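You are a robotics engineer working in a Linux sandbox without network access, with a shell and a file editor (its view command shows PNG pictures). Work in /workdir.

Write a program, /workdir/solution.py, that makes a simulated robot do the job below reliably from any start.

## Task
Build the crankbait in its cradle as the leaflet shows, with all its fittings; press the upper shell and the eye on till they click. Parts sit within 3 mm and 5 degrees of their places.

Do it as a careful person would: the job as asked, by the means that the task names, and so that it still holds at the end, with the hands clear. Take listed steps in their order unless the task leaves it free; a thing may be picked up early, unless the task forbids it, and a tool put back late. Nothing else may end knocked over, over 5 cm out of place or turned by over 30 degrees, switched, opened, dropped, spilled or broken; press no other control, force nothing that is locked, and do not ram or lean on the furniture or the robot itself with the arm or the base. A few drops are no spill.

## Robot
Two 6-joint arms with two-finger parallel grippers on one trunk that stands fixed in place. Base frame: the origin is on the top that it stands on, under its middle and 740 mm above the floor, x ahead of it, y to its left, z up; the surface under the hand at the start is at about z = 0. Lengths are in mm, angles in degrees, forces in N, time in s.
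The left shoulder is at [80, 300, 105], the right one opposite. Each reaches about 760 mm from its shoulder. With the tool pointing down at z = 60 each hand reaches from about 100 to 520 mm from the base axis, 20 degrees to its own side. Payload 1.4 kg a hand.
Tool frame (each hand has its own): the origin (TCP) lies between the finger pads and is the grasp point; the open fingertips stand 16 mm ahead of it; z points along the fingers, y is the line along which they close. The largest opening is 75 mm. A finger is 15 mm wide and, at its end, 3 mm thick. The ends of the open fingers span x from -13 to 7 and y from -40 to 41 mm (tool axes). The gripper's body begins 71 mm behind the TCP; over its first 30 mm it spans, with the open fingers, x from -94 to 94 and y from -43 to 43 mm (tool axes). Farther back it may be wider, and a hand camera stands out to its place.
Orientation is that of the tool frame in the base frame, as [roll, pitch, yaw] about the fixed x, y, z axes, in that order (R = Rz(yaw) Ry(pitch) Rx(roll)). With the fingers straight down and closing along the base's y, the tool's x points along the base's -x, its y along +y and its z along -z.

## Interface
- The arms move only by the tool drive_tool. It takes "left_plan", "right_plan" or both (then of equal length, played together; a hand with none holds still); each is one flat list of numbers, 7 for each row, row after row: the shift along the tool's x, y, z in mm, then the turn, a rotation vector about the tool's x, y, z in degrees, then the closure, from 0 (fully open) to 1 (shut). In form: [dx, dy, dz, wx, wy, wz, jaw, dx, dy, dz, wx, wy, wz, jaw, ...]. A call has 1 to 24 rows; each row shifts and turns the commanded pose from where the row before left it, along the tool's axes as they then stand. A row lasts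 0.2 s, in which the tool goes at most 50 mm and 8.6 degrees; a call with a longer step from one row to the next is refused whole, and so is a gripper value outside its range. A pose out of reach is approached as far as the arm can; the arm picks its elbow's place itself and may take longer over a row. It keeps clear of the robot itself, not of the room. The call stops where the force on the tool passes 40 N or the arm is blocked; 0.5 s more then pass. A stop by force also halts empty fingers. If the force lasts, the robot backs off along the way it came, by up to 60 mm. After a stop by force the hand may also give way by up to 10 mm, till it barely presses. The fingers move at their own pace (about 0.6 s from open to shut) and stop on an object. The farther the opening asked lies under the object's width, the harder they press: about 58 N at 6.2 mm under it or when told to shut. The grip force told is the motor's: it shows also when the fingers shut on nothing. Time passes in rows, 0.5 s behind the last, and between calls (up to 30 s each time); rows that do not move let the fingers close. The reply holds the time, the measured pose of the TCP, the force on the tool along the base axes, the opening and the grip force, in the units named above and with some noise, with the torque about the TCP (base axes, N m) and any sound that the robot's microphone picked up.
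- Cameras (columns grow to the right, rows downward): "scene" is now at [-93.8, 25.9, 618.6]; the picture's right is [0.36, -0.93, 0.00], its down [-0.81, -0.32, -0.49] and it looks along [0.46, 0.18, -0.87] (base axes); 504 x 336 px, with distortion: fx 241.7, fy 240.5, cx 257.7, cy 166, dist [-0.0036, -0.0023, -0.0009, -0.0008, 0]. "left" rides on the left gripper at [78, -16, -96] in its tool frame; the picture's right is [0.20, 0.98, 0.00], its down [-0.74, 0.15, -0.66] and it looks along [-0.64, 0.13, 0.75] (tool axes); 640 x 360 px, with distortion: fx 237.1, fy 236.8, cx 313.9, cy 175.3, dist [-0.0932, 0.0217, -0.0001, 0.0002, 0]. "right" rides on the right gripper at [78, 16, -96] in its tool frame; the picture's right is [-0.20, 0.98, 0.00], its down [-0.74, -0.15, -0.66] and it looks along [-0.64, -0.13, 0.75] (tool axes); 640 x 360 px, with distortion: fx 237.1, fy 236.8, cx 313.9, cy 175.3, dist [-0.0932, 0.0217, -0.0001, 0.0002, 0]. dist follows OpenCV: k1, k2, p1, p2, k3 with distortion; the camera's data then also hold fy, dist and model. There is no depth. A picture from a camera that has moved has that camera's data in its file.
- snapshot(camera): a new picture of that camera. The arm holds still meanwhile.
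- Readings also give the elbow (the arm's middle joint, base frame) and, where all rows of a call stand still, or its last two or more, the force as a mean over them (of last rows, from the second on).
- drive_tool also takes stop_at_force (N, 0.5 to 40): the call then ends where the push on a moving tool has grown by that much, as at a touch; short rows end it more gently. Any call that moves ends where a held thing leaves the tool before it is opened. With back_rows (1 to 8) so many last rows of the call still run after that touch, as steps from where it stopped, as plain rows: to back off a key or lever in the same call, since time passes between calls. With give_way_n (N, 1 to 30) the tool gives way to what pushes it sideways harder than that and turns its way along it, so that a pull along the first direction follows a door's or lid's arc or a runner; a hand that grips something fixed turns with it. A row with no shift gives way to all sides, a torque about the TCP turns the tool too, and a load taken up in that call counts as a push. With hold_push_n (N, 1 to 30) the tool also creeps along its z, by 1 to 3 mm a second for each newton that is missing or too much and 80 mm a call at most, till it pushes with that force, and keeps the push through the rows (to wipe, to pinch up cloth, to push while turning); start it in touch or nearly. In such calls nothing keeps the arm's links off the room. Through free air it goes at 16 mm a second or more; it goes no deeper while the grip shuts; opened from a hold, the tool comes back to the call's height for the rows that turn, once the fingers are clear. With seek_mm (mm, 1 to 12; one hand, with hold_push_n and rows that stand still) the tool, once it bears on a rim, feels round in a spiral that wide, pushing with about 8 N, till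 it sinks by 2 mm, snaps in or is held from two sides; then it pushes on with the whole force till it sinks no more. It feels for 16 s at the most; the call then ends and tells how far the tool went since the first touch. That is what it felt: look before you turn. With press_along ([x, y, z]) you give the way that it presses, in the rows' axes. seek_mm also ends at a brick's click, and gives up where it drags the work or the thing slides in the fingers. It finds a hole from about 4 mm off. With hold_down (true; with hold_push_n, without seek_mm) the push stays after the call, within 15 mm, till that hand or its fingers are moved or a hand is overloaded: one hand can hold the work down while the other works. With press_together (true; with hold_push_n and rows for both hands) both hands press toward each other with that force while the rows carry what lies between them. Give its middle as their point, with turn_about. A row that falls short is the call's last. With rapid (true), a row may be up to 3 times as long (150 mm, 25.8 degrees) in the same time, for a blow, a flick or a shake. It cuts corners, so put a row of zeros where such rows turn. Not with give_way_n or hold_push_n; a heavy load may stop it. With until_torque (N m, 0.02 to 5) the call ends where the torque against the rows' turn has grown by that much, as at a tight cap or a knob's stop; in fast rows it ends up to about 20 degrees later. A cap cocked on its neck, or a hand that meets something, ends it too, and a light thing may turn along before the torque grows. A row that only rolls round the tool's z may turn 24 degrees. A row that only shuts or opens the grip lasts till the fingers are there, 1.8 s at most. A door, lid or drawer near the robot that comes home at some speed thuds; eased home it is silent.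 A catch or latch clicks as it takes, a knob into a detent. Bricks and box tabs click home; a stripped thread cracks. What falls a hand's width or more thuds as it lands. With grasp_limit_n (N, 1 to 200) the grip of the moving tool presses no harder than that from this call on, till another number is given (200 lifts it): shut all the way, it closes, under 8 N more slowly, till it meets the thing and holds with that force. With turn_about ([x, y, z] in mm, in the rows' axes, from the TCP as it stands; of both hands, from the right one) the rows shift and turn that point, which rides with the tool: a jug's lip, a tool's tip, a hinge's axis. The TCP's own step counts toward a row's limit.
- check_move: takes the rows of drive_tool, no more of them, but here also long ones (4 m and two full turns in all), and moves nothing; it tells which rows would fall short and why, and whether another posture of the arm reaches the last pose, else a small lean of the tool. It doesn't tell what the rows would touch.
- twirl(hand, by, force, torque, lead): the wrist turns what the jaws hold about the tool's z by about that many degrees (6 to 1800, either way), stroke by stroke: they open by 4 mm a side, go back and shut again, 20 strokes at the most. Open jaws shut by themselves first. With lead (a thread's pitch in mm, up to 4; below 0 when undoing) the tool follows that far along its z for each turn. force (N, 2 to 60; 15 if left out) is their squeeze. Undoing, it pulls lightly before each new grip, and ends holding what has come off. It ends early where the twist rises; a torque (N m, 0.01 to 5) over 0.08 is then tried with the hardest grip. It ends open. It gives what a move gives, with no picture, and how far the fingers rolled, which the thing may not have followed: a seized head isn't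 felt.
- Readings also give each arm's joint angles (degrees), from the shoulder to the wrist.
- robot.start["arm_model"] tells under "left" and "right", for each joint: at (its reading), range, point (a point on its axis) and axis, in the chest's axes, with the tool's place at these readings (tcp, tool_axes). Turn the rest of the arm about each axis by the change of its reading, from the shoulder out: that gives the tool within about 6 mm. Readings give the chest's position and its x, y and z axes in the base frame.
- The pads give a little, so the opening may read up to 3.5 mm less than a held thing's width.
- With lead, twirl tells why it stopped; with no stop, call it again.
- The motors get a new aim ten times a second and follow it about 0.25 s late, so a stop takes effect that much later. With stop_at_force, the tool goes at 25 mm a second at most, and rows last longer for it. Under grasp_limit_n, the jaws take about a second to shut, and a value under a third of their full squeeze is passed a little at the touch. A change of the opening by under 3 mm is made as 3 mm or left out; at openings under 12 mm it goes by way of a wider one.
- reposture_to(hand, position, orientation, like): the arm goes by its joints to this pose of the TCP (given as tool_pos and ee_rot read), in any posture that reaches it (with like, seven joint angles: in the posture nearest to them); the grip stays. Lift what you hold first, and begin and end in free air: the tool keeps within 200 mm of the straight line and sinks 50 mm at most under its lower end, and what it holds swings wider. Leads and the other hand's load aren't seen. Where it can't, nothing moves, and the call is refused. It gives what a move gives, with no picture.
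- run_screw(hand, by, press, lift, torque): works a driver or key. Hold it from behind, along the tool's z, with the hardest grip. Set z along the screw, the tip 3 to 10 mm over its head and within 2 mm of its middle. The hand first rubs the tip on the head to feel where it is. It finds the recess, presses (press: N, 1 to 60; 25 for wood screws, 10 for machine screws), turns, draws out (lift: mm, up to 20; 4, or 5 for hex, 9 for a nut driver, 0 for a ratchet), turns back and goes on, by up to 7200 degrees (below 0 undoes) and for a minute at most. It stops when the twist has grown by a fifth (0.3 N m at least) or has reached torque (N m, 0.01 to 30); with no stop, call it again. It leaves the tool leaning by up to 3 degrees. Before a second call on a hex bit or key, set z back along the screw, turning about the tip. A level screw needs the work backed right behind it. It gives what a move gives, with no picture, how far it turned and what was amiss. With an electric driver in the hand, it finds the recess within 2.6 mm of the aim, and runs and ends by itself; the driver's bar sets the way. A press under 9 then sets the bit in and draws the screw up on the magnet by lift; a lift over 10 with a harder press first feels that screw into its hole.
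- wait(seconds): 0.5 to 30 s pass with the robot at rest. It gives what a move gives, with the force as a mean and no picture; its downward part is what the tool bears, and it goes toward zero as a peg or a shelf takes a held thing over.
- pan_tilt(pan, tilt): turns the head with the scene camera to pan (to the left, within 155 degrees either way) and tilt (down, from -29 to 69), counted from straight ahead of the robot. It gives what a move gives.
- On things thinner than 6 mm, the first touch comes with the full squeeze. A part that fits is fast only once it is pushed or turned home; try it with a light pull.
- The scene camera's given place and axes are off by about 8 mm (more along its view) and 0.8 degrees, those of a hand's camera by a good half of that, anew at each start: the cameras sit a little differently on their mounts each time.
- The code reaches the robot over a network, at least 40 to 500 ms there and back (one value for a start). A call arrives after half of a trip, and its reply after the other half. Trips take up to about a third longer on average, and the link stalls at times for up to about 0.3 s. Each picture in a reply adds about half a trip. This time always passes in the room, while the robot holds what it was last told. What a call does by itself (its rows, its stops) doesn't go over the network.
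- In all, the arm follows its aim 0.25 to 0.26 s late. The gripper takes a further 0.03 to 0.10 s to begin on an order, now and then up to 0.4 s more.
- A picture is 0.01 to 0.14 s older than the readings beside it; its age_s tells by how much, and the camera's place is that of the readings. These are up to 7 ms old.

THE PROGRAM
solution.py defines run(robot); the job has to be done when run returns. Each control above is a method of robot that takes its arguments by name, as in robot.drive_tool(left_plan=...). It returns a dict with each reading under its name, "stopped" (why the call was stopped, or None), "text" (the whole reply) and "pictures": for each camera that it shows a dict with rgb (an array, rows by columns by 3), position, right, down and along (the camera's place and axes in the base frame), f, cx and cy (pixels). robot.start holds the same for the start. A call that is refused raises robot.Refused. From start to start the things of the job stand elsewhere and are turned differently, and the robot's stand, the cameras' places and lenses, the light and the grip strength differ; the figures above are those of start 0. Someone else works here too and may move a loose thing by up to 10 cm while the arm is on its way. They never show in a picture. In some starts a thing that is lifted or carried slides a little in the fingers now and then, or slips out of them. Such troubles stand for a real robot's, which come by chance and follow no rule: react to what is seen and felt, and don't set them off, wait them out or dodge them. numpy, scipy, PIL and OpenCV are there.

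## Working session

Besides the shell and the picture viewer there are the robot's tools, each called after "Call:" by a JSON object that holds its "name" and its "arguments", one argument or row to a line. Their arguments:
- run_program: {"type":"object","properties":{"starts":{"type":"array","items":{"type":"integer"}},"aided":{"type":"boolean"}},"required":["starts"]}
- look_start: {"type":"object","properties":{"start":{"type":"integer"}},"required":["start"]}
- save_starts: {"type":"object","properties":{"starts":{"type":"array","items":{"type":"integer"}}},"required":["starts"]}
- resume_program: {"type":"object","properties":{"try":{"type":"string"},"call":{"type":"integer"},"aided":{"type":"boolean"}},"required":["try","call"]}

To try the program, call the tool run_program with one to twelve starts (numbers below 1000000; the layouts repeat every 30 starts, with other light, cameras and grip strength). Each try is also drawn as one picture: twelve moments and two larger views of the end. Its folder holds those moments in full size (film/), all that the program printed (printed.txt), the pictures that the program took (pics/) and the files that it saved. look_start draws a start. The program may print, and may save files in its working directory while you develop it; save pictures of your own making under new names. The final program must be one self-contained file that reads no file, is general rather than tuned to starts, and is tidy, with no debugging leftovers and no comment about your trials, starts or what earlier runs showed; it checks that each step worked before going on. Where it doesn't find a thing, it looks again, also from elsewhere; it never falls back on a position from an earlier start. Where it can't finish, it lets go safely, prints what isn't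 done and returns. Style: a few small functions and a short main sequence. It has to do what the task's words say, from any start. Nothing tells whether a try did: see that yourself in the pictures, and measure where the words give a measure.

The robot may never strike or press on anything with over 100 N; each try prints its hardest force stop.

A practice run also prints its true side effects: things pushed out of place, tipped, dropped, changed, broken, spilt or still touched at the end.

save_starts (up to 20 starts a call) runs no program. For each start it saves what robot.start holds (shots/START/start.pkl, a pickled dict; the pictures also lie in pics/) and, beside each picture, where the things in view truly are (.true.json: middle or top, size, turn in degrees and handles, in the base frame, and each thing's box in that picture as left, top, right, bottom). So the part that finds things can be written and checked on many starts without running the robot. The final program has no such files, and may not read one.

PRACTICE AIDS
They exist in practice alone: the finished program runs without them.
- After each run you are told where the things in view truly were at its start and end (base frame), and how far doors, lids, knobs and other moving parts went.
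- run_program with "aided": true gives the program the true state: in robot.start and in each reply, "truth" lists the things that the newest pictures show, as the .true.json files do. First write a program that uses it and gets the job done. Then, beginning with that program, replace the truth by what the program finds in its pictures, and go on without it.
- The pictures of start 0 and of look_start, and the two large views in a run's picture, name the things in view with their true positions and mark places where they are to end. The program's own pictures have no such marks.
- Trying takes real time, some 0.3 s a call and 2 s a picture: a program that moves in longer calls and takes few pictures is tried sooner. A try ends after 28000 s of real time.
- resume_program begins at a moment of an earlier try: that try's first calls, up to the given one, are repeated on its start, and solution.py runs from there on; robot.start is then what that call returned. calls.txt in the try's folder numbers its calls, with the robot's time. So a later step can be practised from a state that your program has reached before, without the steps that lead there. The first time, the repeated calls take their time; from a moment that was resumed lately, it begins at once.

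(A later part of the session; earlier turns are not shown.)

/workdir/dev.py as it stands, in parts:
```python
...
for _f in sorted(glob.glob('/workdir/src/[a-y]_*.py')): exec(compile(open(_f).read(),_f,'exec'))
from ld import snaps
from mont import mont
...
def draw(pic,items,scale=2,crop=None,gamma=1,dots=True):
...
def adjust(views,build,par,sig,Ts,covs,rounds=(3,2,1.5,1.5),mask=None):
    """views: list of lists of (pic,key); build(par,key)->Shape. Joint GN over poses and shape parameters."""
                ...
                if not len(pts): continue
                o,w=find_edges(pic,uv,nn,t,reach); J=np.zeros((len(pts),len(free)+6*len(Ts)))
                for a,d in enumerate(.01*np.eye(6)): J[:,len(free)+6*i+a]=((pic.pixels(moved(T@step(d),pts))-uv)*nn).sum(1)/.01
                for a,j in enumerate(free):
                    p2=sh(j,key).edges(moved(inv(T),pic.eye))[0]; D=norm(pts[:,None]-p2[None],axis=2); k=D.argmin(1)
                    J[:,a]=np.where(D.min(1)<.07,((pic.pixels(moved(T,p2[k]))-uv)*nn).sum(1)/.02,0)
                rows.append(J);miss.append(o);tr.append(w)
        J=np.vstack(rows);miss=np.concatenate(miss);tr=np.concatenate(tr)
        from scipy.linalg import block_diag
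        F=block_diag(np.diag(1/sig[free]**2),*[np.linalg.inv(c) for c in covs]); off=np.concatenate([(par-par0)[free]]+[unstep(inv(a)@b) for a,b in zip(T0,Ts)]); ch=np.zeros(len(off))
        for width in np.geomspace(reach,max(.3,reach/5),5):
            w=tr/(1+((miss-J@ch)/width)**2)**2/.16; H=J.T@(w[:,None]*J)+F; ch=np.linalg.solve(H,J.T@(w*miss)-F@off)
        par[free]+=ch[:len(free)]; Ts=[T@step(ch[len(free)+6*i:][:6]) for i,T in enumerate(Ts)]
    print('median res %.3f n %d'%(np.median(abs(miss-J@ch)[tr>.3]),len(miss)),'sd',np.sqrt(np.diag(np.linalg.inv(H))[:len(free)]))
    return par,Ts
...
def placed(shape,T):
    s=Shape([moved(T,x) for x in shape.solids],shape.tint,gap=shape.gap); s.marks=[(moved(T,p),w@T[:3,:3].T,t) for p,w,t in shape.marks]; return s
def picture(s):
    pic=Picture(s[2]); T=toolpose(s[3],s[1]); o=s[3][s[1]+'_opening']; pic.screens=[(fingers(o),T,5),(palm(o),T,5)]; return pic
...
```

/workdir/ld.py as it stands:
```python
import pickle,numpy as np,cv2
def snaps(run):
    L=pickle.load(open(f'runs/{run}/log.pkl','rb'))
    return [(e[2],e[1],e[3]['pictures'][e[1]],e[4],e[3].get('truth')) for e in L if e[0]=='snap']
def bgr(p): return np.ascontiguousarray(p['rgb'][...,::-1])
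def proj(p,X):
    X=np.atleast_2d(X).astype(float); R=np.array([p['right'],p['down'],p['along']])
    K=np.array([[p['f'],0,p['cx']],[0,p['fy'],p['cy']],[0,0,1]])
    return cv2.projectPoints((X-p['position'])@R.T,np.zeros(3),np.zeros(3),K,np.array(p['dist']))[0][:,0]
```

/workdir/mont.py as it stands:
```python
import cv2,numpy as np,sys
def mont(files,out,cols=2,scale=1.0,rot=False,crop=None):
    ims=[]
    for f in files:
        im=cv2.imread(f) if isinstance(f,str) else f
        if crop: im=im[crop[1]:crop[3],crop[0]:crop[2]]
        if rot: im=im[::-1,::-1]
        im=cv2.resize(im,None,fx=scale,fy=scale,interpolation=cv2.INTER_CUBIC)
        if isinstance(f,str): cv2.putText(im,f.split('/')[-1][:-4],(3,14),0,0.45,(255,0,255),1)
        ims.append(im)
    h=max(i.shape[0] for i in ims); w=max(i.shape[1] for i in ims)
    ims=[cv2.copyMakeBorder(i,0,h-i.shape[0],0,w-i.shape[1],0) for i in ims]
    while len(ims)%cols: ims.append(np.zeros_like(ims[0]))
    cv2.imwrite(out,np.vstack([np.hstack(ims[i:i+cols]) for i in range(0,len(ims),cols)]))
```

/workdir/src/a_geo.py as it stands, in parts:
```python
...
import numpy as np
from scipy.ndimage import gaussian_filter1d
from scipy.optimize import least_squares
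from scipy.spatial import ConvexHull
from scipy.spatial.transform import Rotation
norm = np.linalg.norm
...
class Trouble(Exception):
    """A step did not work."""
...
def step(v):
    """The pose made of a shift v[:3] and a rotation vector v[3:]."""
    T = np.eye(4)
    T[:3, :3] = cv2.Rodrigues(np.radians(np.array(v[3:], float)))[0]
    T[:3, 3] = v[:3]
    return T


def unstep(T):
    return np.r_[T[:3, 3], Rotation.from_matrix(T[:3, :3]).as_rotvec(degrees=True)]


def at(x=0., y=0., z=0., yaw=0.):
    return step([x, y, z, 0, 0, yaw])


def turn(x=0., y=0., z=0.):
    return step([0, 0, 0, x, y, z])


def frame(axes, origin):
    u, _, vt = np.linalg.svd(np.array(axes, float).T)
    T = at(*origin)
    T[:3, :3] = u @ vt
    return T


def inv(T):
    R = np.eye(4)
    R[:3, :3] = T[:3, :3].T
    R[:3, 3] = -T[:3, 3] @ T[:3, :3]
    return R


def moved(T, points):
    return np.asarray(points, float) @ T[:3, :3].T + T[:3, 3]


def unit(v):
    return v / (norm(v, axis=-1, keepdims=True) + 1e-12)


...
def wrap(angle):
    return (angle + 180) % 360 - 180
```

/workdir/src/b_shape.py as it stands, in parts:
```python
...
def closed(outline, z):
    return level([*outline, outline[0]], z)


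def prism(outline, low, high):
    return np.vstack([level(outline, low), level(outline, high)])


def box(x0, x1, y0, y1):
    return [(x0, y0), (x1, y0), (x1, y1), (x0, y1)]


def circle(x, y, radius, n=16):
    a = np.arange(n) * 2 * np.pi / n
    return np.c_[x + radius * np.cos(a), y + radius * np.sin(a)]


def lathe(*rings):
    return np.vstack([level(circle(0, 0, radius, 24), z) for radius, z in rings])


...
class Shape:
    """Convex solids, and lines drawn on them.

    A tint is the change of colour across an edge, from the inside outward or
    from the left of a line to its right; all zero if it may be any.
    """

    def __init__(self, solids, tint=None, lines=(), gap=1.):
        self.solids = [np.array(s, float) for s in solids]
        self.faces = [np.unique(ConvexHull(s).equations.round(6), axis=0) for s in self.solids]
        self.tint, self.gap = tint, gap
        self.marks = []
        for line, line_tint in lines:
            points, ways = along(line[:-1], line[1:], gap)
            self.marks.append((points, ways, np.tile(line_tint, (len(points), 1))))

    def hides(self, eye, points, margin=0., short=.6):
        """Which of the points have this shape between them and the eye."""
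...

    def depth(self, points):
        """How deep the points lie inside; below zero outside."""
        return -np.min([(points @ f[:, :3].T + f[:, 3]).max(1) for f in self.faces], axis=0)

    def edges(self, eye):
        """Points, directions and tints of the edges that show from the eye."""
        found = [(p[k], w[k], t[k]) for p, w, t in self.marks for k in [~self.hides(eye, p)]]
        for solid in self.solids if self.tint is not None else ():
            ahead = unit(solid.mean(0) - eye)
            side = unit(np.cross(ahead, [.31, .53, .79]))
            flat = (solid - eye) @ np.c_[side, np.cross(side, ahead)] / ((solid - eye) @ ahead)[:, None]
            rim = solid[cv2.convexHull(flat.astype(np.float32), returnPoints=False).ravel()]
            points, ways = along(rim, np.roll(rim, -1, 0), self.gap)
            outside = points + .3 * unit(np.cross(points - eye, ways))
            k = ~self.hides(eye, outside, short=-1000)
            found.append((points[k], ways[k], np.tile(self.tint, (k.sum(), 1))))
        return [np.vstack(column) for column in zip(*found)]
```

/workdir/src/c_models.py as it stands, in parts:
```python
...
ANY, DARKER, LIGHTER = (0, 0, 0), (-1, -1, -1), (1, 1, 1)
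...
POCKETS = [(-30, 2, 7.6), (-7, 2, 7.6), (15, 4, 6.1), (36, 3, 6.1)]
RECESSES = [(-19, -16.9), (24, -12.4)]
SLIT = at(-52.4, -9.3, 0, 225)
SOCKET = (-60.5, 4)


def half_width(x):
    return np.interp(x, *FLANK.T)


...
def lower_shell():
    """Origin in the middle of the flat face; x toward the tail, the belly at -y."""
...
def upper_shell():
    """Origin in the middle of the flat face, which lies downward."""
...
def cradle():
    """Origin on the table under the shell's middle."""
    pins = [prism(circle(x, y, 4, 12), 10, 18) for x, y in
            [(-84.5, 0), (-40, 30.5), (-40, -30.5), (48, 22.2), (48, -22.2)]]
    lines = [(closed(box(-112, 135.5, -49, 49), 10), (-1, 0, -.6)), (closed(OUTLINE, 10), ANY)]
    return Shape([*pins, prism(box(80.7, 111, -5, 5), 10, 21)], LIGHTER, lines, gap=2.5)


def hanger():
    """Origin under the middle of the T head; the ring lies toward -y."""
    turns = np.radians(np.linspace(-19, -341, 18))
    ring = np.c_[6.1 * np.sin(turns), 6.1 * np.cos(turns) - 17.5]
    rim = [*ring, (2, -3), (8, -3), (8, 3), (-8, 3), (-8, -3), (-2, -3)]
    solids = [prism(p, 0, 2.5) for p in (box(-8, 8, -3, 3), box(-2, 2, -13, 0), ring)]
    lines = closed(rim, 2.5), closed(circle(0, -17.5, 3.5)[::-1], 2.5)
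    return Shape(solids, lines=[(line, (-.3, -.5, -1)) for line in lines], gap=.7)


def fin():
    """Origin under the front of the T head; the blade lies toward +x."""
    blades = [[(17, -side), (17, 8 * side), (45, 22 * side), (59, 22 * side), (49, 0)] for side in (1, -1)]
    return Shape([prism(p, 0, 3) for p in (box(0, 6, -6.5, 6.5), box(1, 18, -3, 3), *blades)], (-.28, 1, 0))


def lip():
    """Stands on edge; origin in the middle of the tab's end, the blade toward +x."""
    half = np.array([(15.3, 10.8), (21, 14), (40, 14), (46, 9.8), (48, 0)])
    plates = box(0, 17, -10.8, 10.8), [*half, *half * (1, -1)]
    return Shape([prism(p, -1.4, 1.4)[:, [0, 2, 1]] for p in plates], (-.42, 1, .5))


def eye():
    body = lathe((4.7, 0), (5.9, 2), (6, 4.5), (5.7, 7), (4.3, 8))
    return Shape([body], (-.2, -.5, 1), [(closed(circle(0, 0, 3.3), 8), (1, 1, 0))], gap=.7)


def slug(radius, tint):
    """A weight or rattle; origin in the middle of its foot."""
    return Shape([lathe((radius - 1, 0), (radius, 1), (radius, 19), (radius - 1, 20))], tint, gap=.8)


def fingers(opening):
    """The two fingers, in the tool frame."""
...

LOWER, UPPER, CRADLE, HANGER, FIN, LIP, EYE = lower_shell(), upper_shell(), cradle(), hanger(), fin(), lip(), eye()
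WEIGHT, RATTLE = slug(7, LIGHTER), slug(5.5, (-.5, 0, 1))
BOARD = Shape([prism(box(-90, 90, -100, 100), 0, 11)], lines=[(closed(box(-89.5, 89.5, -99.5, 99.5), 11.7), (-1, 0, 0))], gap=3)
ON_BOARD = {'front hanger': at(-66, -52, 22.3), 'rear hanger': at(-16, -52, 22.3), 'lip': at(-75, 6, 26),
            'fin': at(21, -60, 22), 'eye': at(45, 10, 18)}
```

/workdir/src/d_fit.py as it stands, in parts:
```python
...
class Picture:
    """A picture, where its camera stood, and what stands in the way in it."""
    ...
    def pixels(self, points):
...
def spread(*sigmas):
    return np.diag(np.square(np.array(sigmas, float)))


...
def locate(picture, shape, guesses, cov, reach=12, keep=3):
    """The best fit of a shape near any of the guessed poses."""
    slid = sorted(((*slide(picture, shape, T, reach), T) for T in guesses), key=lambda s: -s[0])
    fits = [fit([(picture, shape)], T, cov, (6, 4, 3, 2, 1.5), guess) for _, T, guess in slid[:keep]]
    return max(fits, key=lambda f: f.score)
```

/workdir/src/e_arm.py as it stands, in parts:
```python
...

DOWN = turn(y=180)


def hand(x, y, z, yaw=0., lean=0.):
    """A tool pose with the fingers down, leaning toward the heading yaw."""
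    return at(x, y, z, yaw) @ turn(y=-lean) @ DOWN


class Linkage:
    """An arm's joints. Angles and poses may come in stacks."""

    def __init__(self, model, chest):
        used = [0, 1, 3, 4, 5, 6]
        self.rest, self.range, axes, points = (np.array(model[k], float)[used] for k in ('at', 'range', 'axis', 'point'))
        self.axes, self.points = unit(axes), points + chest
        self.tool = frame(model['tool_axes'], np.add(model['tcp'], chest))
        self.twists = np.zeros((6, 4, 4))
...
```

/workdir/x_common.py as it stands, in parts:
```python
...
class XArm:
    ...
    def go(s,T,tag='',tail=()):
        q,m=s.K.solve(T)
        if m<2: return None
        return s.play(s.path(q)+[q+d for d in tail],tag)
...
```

View /workdir/v/a.png

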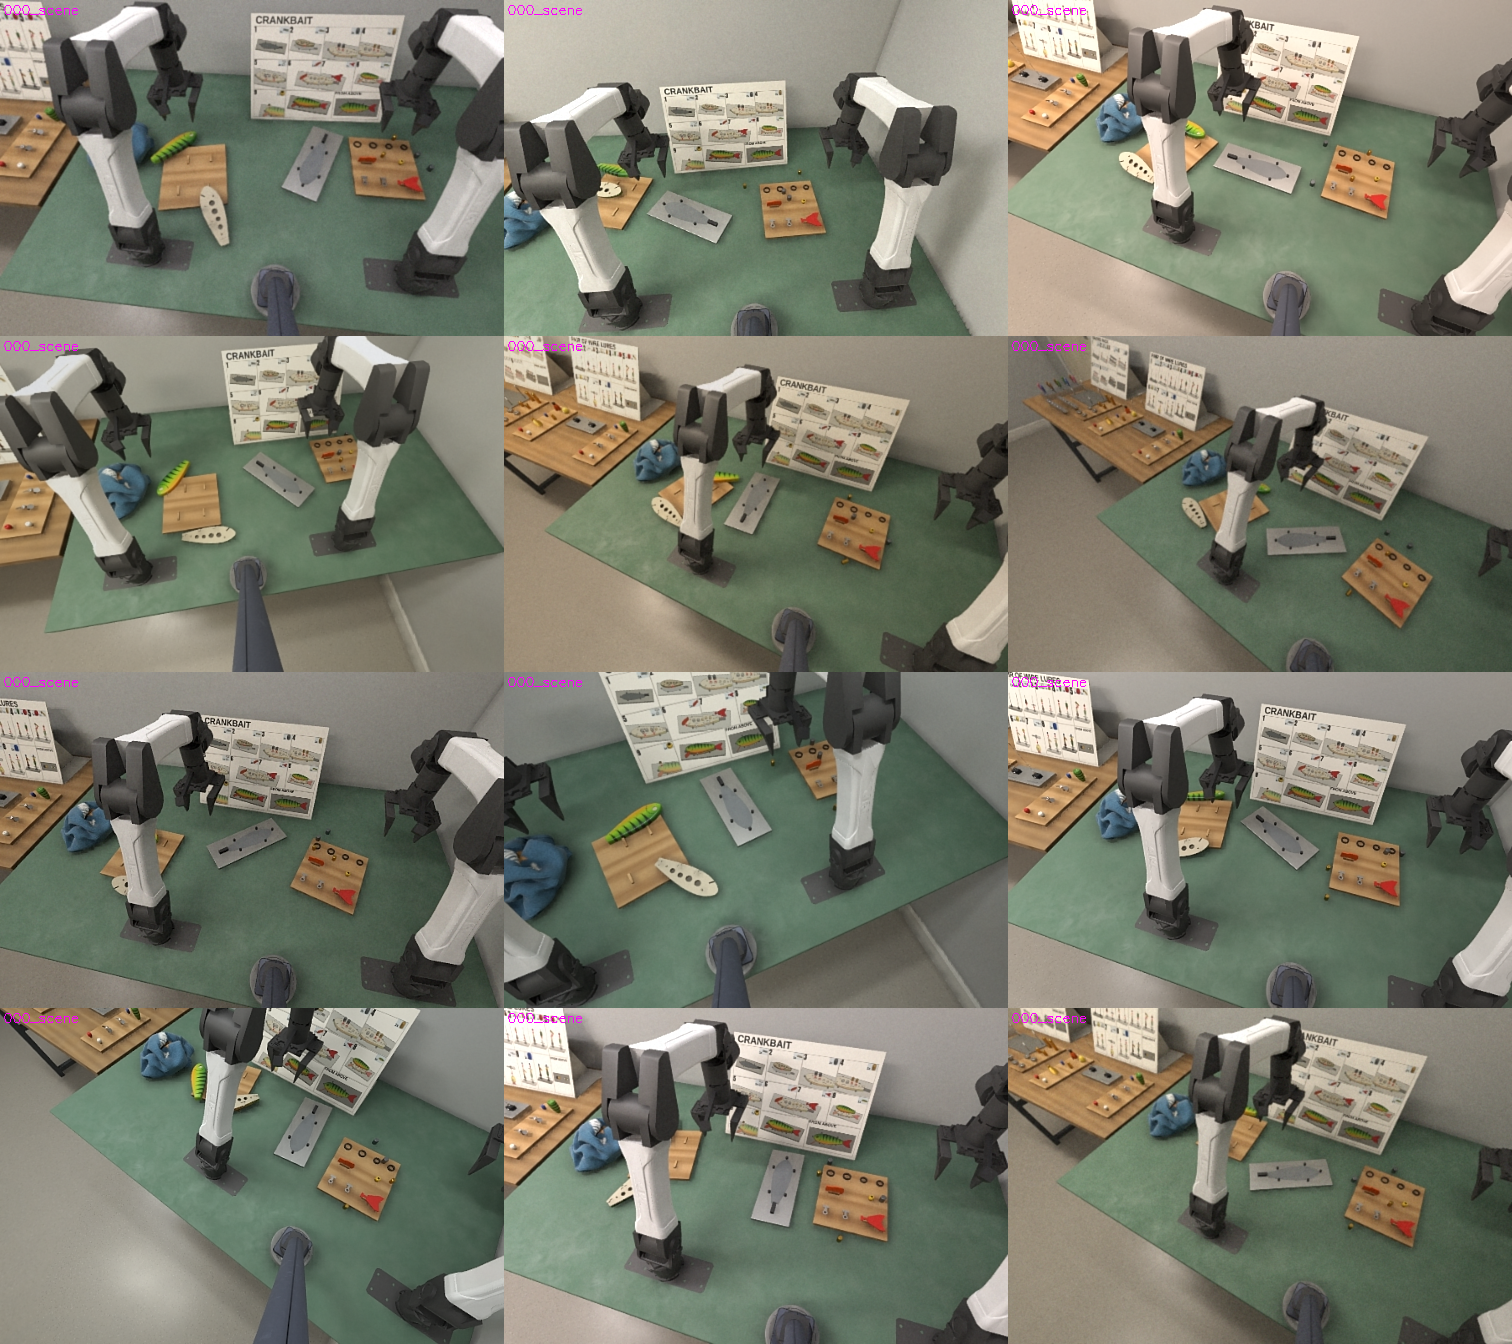

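```bash
cd /workdir; rm -f v/a.png; cat > t1.py <<'E'
from dev import *
L=pickle.load(open('runs/007_start10/log.pkl','rb')); ims=[]
for i,e in enumerate(L):
    if e[0]=='other':
        s=L[i-1]; pic=Picture(s[3]['pictures']['right']); T=at(*e[1]); T[:3,:3]=e[2]
        f=locate(pic,fingers(e[3]),[T],spread(15,15,15,3,3,3),reach=30); T=f.T
        im=draw(pic,[],1.5,gamma=.55)[::-1,::-1].copy()
        def seg(a,b,c):
            u=pic.pixels(moved(T,np.linspace(a,b,12)))*1.5; cv2.polylines(im,[u.astype(np.int32)],False,c,1,cv2.LINE_AA)
        for z in(-71,-101):
            B=closed(box(-94,94,-43,43),z)
            for a,b in zip(B,B[1:]): seg(a,b,(0,0,255))
        for sg in(1,-1):
            P=[(x,sg*e[3]/2,z) for x,z in[(7,-44),(7,16),(-4.5,16),(-27,-9),(-47,-30),(-80,-44),(7,-44)]]
            for a,b in zip(P,P[1:]): seg(a,b,(0,255,255))
        ims.append(im[::-1,::-1][:400,180:780])
mont(ims[:6],'v/a.png',2)
E
python3 t1.py
```

```text
(no output)
```

View /workdir/v/a.png

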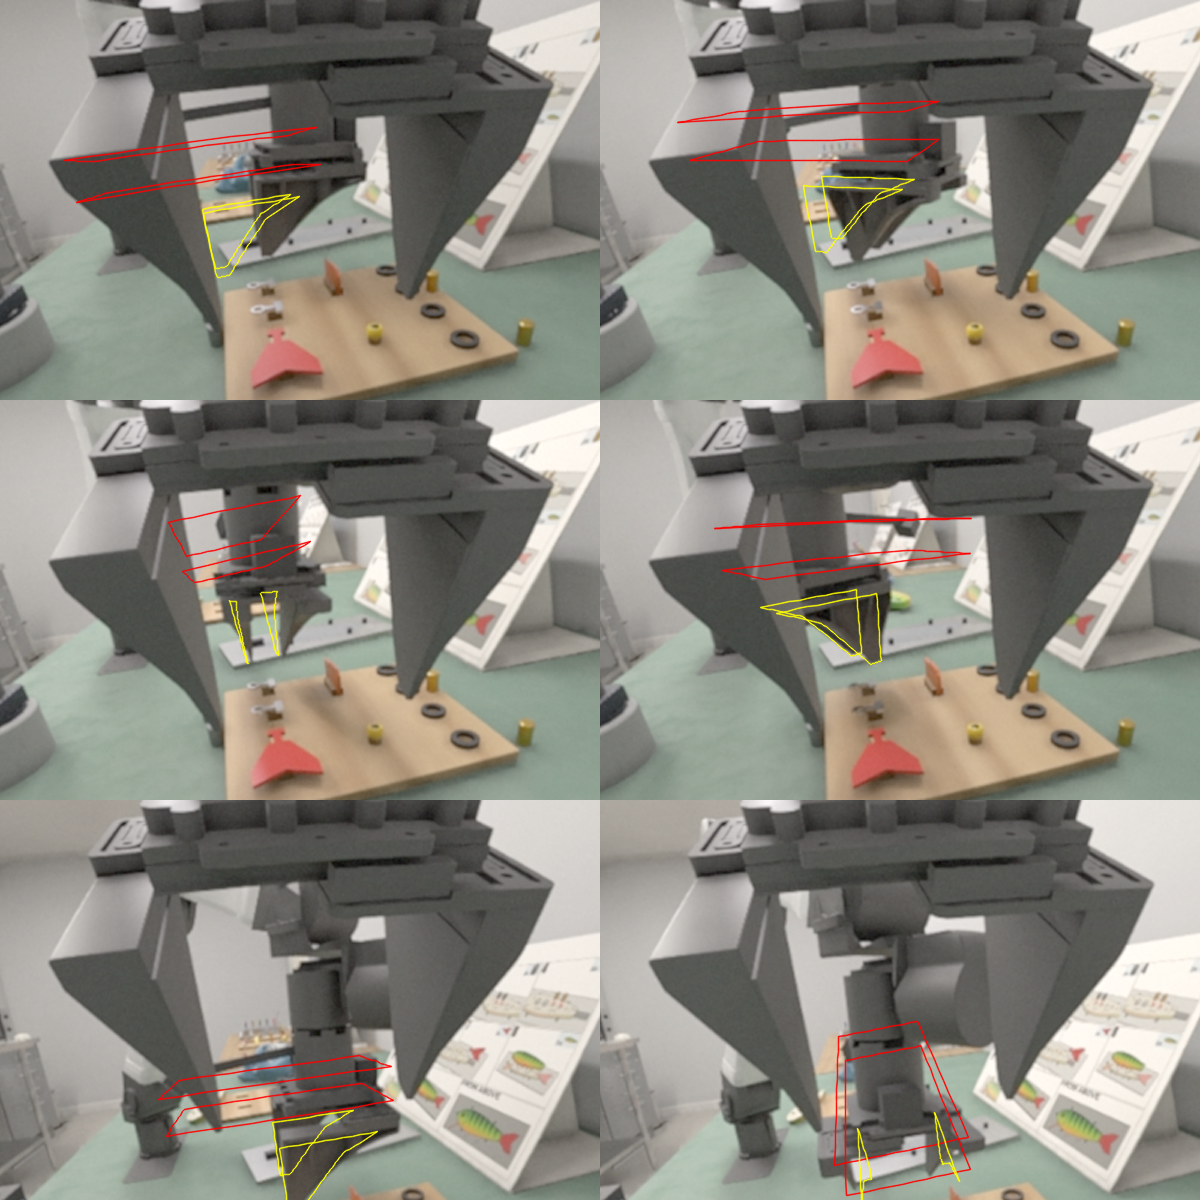

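```bash
cd /workdir; rm -f v/a.png; cat > m10.py <<'E'
from dev import *
S=snaps('006_start9')[19:]; B=at(307,-206,0,-73)
SH={'front hanger':HANGER,'rear hanger':HANGER,'lip':LIP,'fin':FIN,'eye':EYE}
FIX={k:placed(SH[k],T) for k,T in ON_BOARD.items()}
def build(q,key):
    if key in FIX: return FIX[key]
    if key=='board': return BOARD
    return Shape([lathe((r-q[7],q[10]),(r,q[8]),(r,q[9]),(r-q[7],q[11]))+(x,q[6],0) for x,r in zip(q[:4],(q[4],q[4],q[5],q[5]))],(1,.5,0),gap=2)
par=[-68,-22,24,68,12.2,10.8,70,1.3,13.5,15.3,12.3,16.5]
views=[];Ts=[]
for i,_,name,_,T,_,_,_ in pickle.load(open('obs.pkl','rb')):
    if name=='board' and i>=19: views.append([(picture(S[i-19]),k) for k in ['board','rings',*FIX]]); Ts.append(T)
q,Ts=adjust(views,build,par,[1]*12,Ts,[spread(9,9,9,3,3,3)]*len(Ts),rounds=(3,2,1.5,1.5)); print(q)
ims=[]
for i in(3,7,9,13): pic=views[i][0][0]; ims.append(draw(pic,[(build(q,k),Ts[i]) for k in('board','rings')],1.7,((320,150),400,260)))
mont(ims,'v/a.png',2)
E
python3 m10.py
```

```text
median res 0.118 n 13281 sd [0.03 0.03 0.03 0.04 0.02 0.02 0.04 0.04 0.12 0.16 0.06 0.06]
[-67.84 -21.85  24.15  68.2   11.97  10.5   70.12   0.12  12.59  16.28  12.24  16.58]
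```

View /workdir/v/a.png

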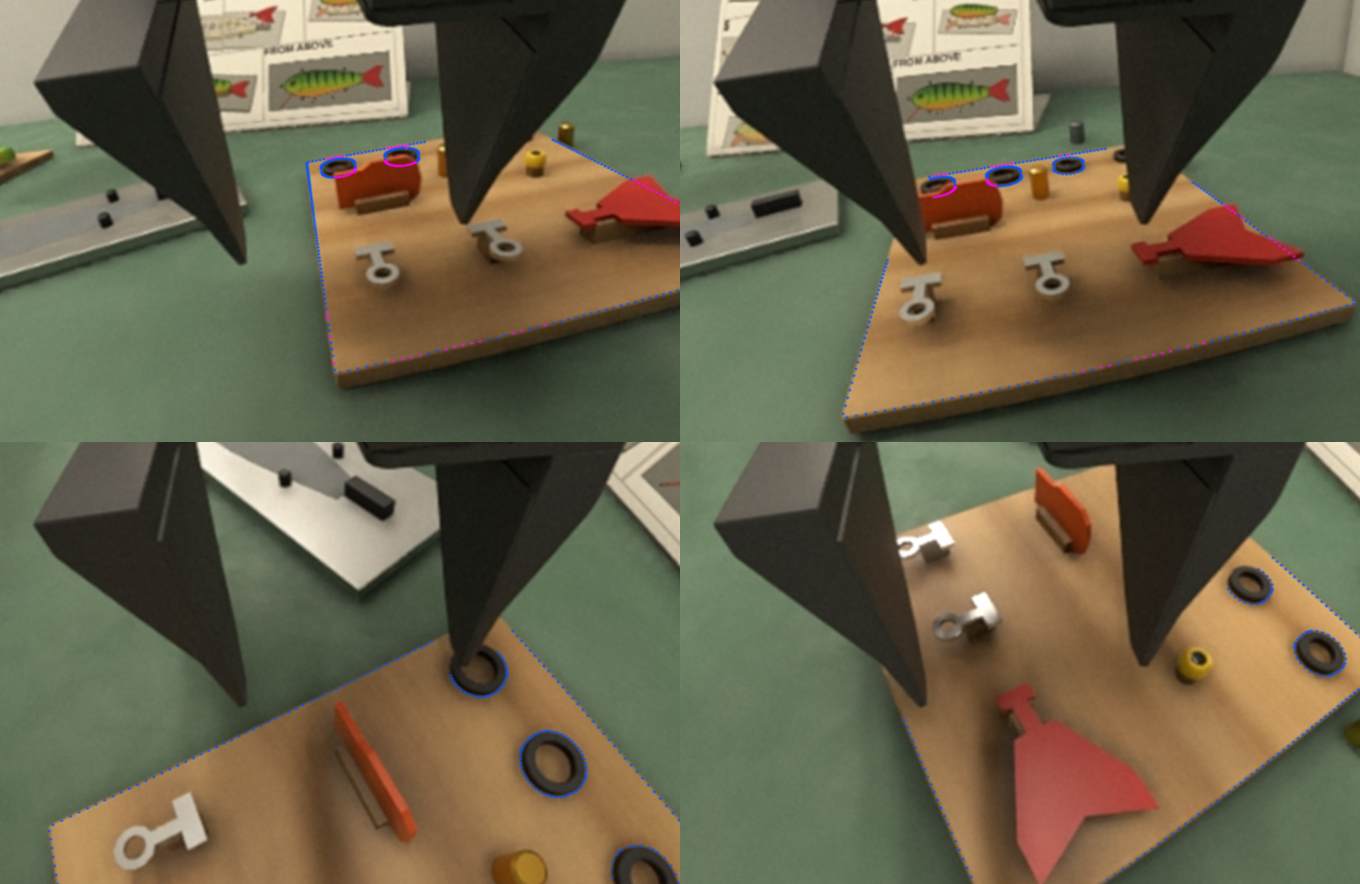

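```bash
cd /workdir; python3 - <<'E'
import re
s=open('src/b_shape.py').read()
s=s.replace('''    from the left of a line to its right; all zero if it may be any.
    """

    def __init__(self, solids, tint=None, lines=(), gap=1.):
        self.solids = [np.array(s, float) for s in solids]
''','''    from the left of a line to its right; all zero if it may be any. Supports
    are further solids that only the hands have to mind.
    """

    def __init__(self, solids, tint=None, lines=(), gap=1., supports=()):
        self.solids, self.supports = [np.array(s, float) for s in solids], list(supports)
''')
a=s.index('    def depth('); b=s.index('    def edges(')
s=s[:a]+s[b:]
open('src/b_shape.py','w').write(s)
s=open('src/c_models.py').read()
s=s.replace("LIGHTER, lines, gap=2.5)","LIGHTER, lines, 2.5,\n                 [prism(box(-113, 137, -50, 50), 0, 10)])")
s=s.replace('''def hanger():''','''def board():
    """The board of the fittings; origin on the table under its middle."""
    rings = [prism(circle(x, 70, radius, 24), 12.3, 16.4) for x, radius in [(-68, 12), (-22, 12), (24, 10.5), (68, 10.5)]]
    rails = prism(box(-67, -37, 0, 12), 12, 18)
    return Shape(rings, (1, .5, 0), [(closed(box(-89.5, 89.5, -99.5, 99.5), 11.7), (-1, 0, 0))], 2.5, [SLAB, rails])


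def hanger():''')
s=s.replace("SOCKET = (-60.5, 4)\n","SOCKET = (-60.5, 4)\nSLAB = prism(box(-90, 90, -100, 100), 0, 12)\n")
a=s.index('LOWER, UPPER, CRADLE')
s=s[:a]+'''LOWER, UPPER, CRADLE, BOARD = lower_shell(), upper_shell(), cradle(), board()
HANGER, FIN, LIP, EYE = hanger(), fin(), lip(), eye()
WEIGHT, RATTLE = slug(7, LIGHTER), slug(5.5, (-.5, 0, 1))
'''
open('src/c_models.py','w').write(s)
s=open('src/e_arm.py').read()
a=s.index('class Linkage')
s=s[:a]+'''class Errors:
    """A Kalman filter for the gap between the arms' readings and the truth.

    For each arm it holds the joints' zeros and sag, the base's and the tool's
    offset, and a drift that holds only near the last posture. For each landmark
    it holds x, y and yaw.
    """
    ARM = np.array([1, 1.5, 1.5, 2.5, 2, 1.5, 0, 1, 1.5, 3, 3, 0, 3, 3, 3, .5, .7, .05,
                    1, 1, 2, .5, .5, .5, .7, .7, .7, .2, .2, .2])

    def __init__(self):
        self.x, self.cov = np.zeros(0), np.zeros((0, 0))

    def add(self, values, sigmas):
        self.x, self.cov = np.r_[self.x, values], block_diag(self.cov, spread(*sigmas))
        return np.arange(len(self.x) - len(values), len(self.x))

    def fade(self, slots, kept, sigmas):
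        scale = np.ones(len(self.x))
        scale[slots] = kept
        self.x, self.cov = self.x * scale, self.cov * np.outer(scale, scale)
        self.cov[slots, slots] += (1 - kept ** 2) * sigmas ** 2

    def learn(self, miss, noise):
        """Takes in that miss(x) should be zero, unless that is too unlikely."""
        x = self.x
        for _ in range(2):
            now = miss(x)
            J = np.array([miss(x + d) - now for d in .01 * np.eye(len(x))]).T / .01
            surprise, firmness = now + J @ (self.x - x), np.linalg.inv(J @ self.cov @ J.T + noise)
            gain = self.cov @ J.T @ firmness
            x = self.x - gain @ surprise
        if surprise @ firmness @ surprise > 80:
            return False
        self.x, self.cov = x, self.cov - gain @ J @ self.cov
        return True


class Linkage:
    """An arm's joints. Angles and poses may come in stacks."""

    def __init__(self, model, chest):
        self.rest, self.range, axes, points = (np.array(model[k], float)[JOINTS] for k in ('at', 'range', 'axis', 'point'))
        self.axes, self.points = unit(axes), points + chest
        self.tool = frame(model['tool_axes'], np.add(model['tcp'], chest))
        self.twists = np.zeros((6, 4, 4))
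        self.twists[:, :3, :3] = np.cross(np.eye(3), self.axes[:, None])
        self.twists[:, :3, 3] = np.cross(self.points, self.axes)

    def chain(self, q):
        """The tool's pose, and each joint's axis and place."""
        a = np.radians(q - self.rest)[..., None, None]
        links = np.eye(4) + np.sin(a) * self.twists + (1 - np.cos(a)) * (self.twists @ self.twists)
        for j in range(1, 6):
            links[..., j, :, :] = links[..., j - 1, :, :] @ links[..., j, :, :]
        axes, points = ((links[..., :3, :3] @ v[..., None])[..., 0] for v in (self.axes, self.points))
        return links[..., 5, :, :] @ self.tool, axes, points + links[..., :3, 3]

    def pose(self, q, errors=None):
        """The tool's pose as it reads or, given the arm's errors, as it truly is."""
        T, axes, points = self.chain(q)
        if errors is None:
            return T
        lever = np.cross(axes, (T @ [-30, 0, -110, 1])[..., None, :3] - points)[..., 2] / 300
        bent = self.chain(q + errors[:6] + errors[6:12] * lever)[0]
        return step(errors[12:18]) @ bent @ step(errors[18:24] + errors[24:])

    def solve(self, T, errors=None, q=None):
        """The angles for a pose, and how many degrees they keep from their limits."""
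        if q is None:
            q = np.zeros(T.shape[:-2] + (6,)) + (0, 45, 80, 50, 90, 0)
            out = T[..., :3, 3] - 150 * T[..., :3, 2] - self.points[0]
            q[..., 0] = np.degrees(np.arctan2(out[..., 1], out[..., 0]))
            q[..., 5] = wrap(q[..., 0] - np.degrees(np.arctan2(-T[..., 0, 1], T[..., 1, 1])))
        for _ in range(14):
            now, (_, axes, points) = self.pose(q, errors), self.chain(q)
            twist = np.cross(now[..., :3, :3], T[..., :3, :3], axis=-2).sum(-1) / 2
            miss = np.concatenate([T[..., :3, 3] - now[..., :3, 3], 200 * twist], -1)
            if abs(miss).max() < .005:
                break
            J = np.concatenate([np.cross(axes, now[..., None, :3, 3] - points), 200 * axes], -1)
            change = np.degrees(np.linalg.solve(J @ J.swapaxes(-1, -2) + 30 * np.eye(6), J @ miss[..., None]))[..., 0]
            q = q + change * 25 / np.maximum(25, abs(change).max(-1, keepdims=True))
            q[..., 2] = np.maximum(q[..., 2], 16)
        room = np.minimum(q - self.range[:, 0], self.range[:, 1] - q).min(-1)
        return q, np.where(abs(miss).max(-1) < .3, np.minimum(room, (q[..., 2] - 20) / 2), -99)


class Arm:
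    """One arm, steered in its joints: q is where they read, aim where they are told to go."""

    def __init__(self, robot, side, errors):
        self.robot, self.side, self.errors = robot, side, errors
        self.links = Linkage(robot.start['arm_model'][side], robot.start['chest position'])
        self.slots = errors.add(0 * Errors.ARM, Errors.ARM)
        self.read(robot.start)
        self.aim, self.seen_at, self.trim, self.jaw, self.load = self.q, self.q, np.zeros(6), 0., None
        self.mount = inv(self.links.pose(self.q)) @ Picture(robot.start['pictures'][side]).camera
        self.told_mount = self.mount

    def read(self, reply):
        T = at(*reply[self.side + '_tool_pos'])
        T[:3, :3] = Rotation.from_euler('xyz', reply[self.side + '_ee_rot'], degrees=True).as_matrix()
        self.q = self.links.solve(T, q=np.array(reply[self.side + '_joint angles'], float)[JOINTS])[0]
        self.opening, self.push = reply[self.side + '_opening'], reply[self.side + '_contact_force'][2]
        self.clicked = 'click' in reply['text']

    def pose(self, q=None):
        return self.links.pose(self.q if q is None else q, self.errors.x[self.slots])

    def solve(self, T, q=None):
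        return self.links.solve(T, self.errors.x[self.slots], q)

    def rows(self, path):
        """Rows that take the aim through these angles; steps that are too long are halved."""
        path = np.vstack([self.aim, *path])
        while True:
            poses = self.links.pose(path)
            rows = np.array([[*unstep(inv(a) @ b), self.jaw] for a, b in zip(poses, poses[1:])])
            long = np.nonzero((norm(rows[:, :3], axis=1) > 45) | (norm(rows[:, 3:6], axis=1) > 8.3))[0]
            if not len(long):
                return rows
            path = np.insert(path, long + 1, (path[long] + path[long + 1]) / 2, axis=0)

    def play(self, path, **options):
        """Runs the joints through these angles; false if the arm was stopped."""
        path = np.clip(np.array(path) - self.trim, *(self.links.range + (.3, -.3)).T)
        rows = self.rows(path)
        for k in range(0, len(rows), 24):
            reply = self.robot.drive_tool(**{self.side + '_plan': rows[k:k + 24].ravel().tolist()}, **options)
            self.read(reply)
            if reply['stopped'] or 'out of reach' in reply['text']:
                self.aim = self.q
                return False
        self.aim = path[-1]
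        return True

    def line(self, T, pace=12):
        """Angles along the straight way to a pose."""
        start = self.pose(self.aim + self.trim)
        way = unstep(inv(start) @ T)
        count = int(max(norm(way[:3]) / pace, norm(way[3:]) / 5)) + 1
        poses = np.array([start @ step(way * (k + 1) / count) for k in range(count)])
        path, room = self.solve(poses, np.tile(self.q, (count, 1)))
        if room.min() < -1:
            raise Trouble(f'the {self.side} arm does not reach there')
        return path

    def move(self, T):
        return self.play(self.line(T))

    def settle(self, T, free=True):
        """Goes to a pose exactly: a dying wiggle of all joints gets past their friction."""
        path = self.line(T)
        done = self.play([*path[:-1], *(path[-1] + WIGGLE)])
        if done and free:
            self.trim = self.trim + .5 * np.clip(self.q - path[-1], -.5, .5)
        return done

    def set_jaws(self, opening, force=200):
        self.jaw = float(np.clip(1 - opening / 75, 0, 1))
        self.play([self.aim + self.trim], grasp_limit_n=force)

    def snapshot(self):
        picture = Picture(self.robot.snapshot(camera=self.side)['pictures'][self.side])
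        picture.q = self.q = self.links.solve(picture.camera @ inv(self.told_mount), q=self.q)[0]
        self.errors.fade(self.slots[24:], .8 * np.exp(-norm(self.q - self.seen_at) / 25), Errors.ARM[24:])
        self.seen_at = self.q
        return picture
'''
s=s.replace("DOWN = turn(y=180)\n","""DOWN = turn(y=180)
JOINTS = [0, 1, 3, 4, 5, 6]
WIGGLE = np.outer([*np.linspace(2.1, .9, 10) * (-1) ** np.arange(10), 0], [.3, .7, -.55, .5, .55, .5])
""")
open('src/e_arm.py','w').write(s)
s=open('src/a_geo.py').read()
s=s.replace("from scipy.ndimage import gaussian_filter1d\nfrom scipy.optimize import least_squares\n","from scipy.linalg import block_diag\nfrom scipy.ndimage import gaussian_filter1d\n")
open('src/a_geo.py','w').write(s)
E
sed -i 's/^from ld import snaps/from ld import snaps\nfrom scipy.optimize import least_squares/' dev.py
cat > src/f_parts.py <<'E'


# ---------------------------------------------------------------- the parts and the ways to hold them

PAD = np.array([(7, -30), (7, 16), (-4.5, 16), (-47, -30)])
LEANS = range(-35, 41, 5)


def pinch(x, y, z, low, yaw, lean):
    """The tool pose with the pads on a point and the fingertips no lower than low."""
    corners = moved(hand(0, 0, 0, 0, lean), np.insert(PAD, 1, 0, axis=1))
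    lowest = corners[:, 2].argmin()
    height = corners[:, 2] - corners[lowest, 2]
    near = np.interp(z - low, height[lowest::-1], corners[lowest::-1, 0])
    far = np.interp(z - low, height[lowest:], corners[lowest:, 0])
    return at(x, y, low, yaw) @ hand(-min((near + far) / 2, near + 8), 0, -corners[lowest, 2], 0, lean)


class Grip:
    def __init__(self, T, width, cost=0.):
        self.T, self.width, self.cost = T, width, cost


def pinches(width, yaws, *holds):
    """Grips at every lean for each hold (x, y, z, low, cost)."""
    return [Grip(pinch(*hold, yaw, lean), width, cost) for *hold, cost in holds for yaw in yaws for lean in LEANS]


def shell_grips(z, *depths):
    return [grip for x in (-15, -30, 0, -45, 18)
            for grip in pinches(2 * half_width(x) + 1, (0, 180), *[(x, 0, z, low, cost + abs(x + 15) / 10)
                                                                   for low, cost in depths])[::2]]


def slug_grips(width):
    """Grips by the top for putting in, and by the middle for standing up one that lies."""
    by_middle = [Grip(hand(0, 0, 10, 0, lean) @ at(-1.25, 0, -15), width, 1) for lean in range(-90, 91, 5) if abs(lean) > 25]
    return pinches(width, [0], (0, 0, 17, 12.5, 0)) + by_middle


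class Thing:
    """Something on the table; T is its pose, once that is known."""

    def __init__(self, name, shape):
        self.name, self.shape, self.T, self.slots = name, shape, None, None


class Part(Thing):
    """A thing that goes to a seat on its host; it starts to engage at a depth over that seat."""

    def __init__(self, name, shape, host, seat, depth, grips, on_board=None):
        super().__init__(name, shape)
        self.host, self.seat, self.depth, self.grips, self.on_board = host, seat, depth, grips, on_board
        self.foot = min(solid[:, 2].min() for solid in shape.solids)
        self.round, self.placed = shape in (WEIGHT, RATTLE, EYE), False


def leaflet(cradle):
    """The parts in the order in which they go in."""
    lower = Part('lower shell', LOWER, cradle, at(z=24), 8, shell_grips(-3, (-8.5, 0), (-5, 3)))
    upper = Part('upper shell', UPPER, lower, at(), 5, shell_grips(6, (1.8, 0), (4.5, 3)))
    slugs = [Part(f'{name} {k % 2 + 1}', shape, lower, at(x, y, -10), 10, slug_grips(2 * radius - 1.2))
             for k, ((x, y, radius), (name, shape)) in
             enumerate(zip(POCKETS, 2 * [('weight', WEIGHT)] + 2 * [('rattle', RATTLE)]))]
    by_ring = pinches(12.2, (90, -90), (0, -18.5, 1.5, -2.5, 0), (0, -18.5, 1.5, -.8, 1))
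    hangers = [Part(f'hanger {k + 1}', HANGER, lower, at(x, y, -3), 3, by_ring, at(-66 + 50 * k, -52, 22.3))
               for k, (x, y) in enumerate(RECESSES)]
    by_blade = pinches(44, (0, 180), (52, 0, 1.5, -2.5, 0), (52, 0, 1.5, -.8, 1))
    return [lower, *slugs, *hangers,
            Part('lip', LIP, lower, SLIT @ at(.5), 11, pinches(2.8, (0, 180), (29, 0, 4, -4, 0)), at(-75, 6, 26)),
            Part('fin', FIN, lower, at(65, 0, -3), 3, by_blade, at(21, -60, 22)),
            upper,
            Part('eye', EYE, upper, at(*SOCKET, 10), 4, pinches(12, [0], (0, 0, 5.5, 2.8, 0)), at(45, 10, 18))]
E
python3 - <<'E'
from dev import *
for l in(-35,-20,0,20,35): print(l,unstep(inv(pinch(0,0,5,0,0,l)))[:3], moved(inv(pinch(0,0,1.5,-.8,0,l)),(0,0,1.5)))
print([(p.name,len(p.grips)) for p in leaflet(None)])
E
```

```text
-35 [-5.2   0.   15.51] [-6.17  0.   12.02]
-20 [-2.23  0.   16.83] [-2.84  0.   14.16]
0 [-1.  0. 16.] [ 0.19  0.   13.7 ]
20 [ 2.57  0.   17.61] [ 3.64  0.   14.78]
35 [ 5.51  0.   17.04] [ 5.   0.  14.6]
[('lower shell', 160), ('weight 1', 42), ('weight 2', 42), ('rattle 1', 42), ('rattle 2', 42), ('hanger 1', 64), ('hanger 2', 64), ('lip', 32), ('fin', 64), ('upper shell', 160), ('eye', 16)]
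```

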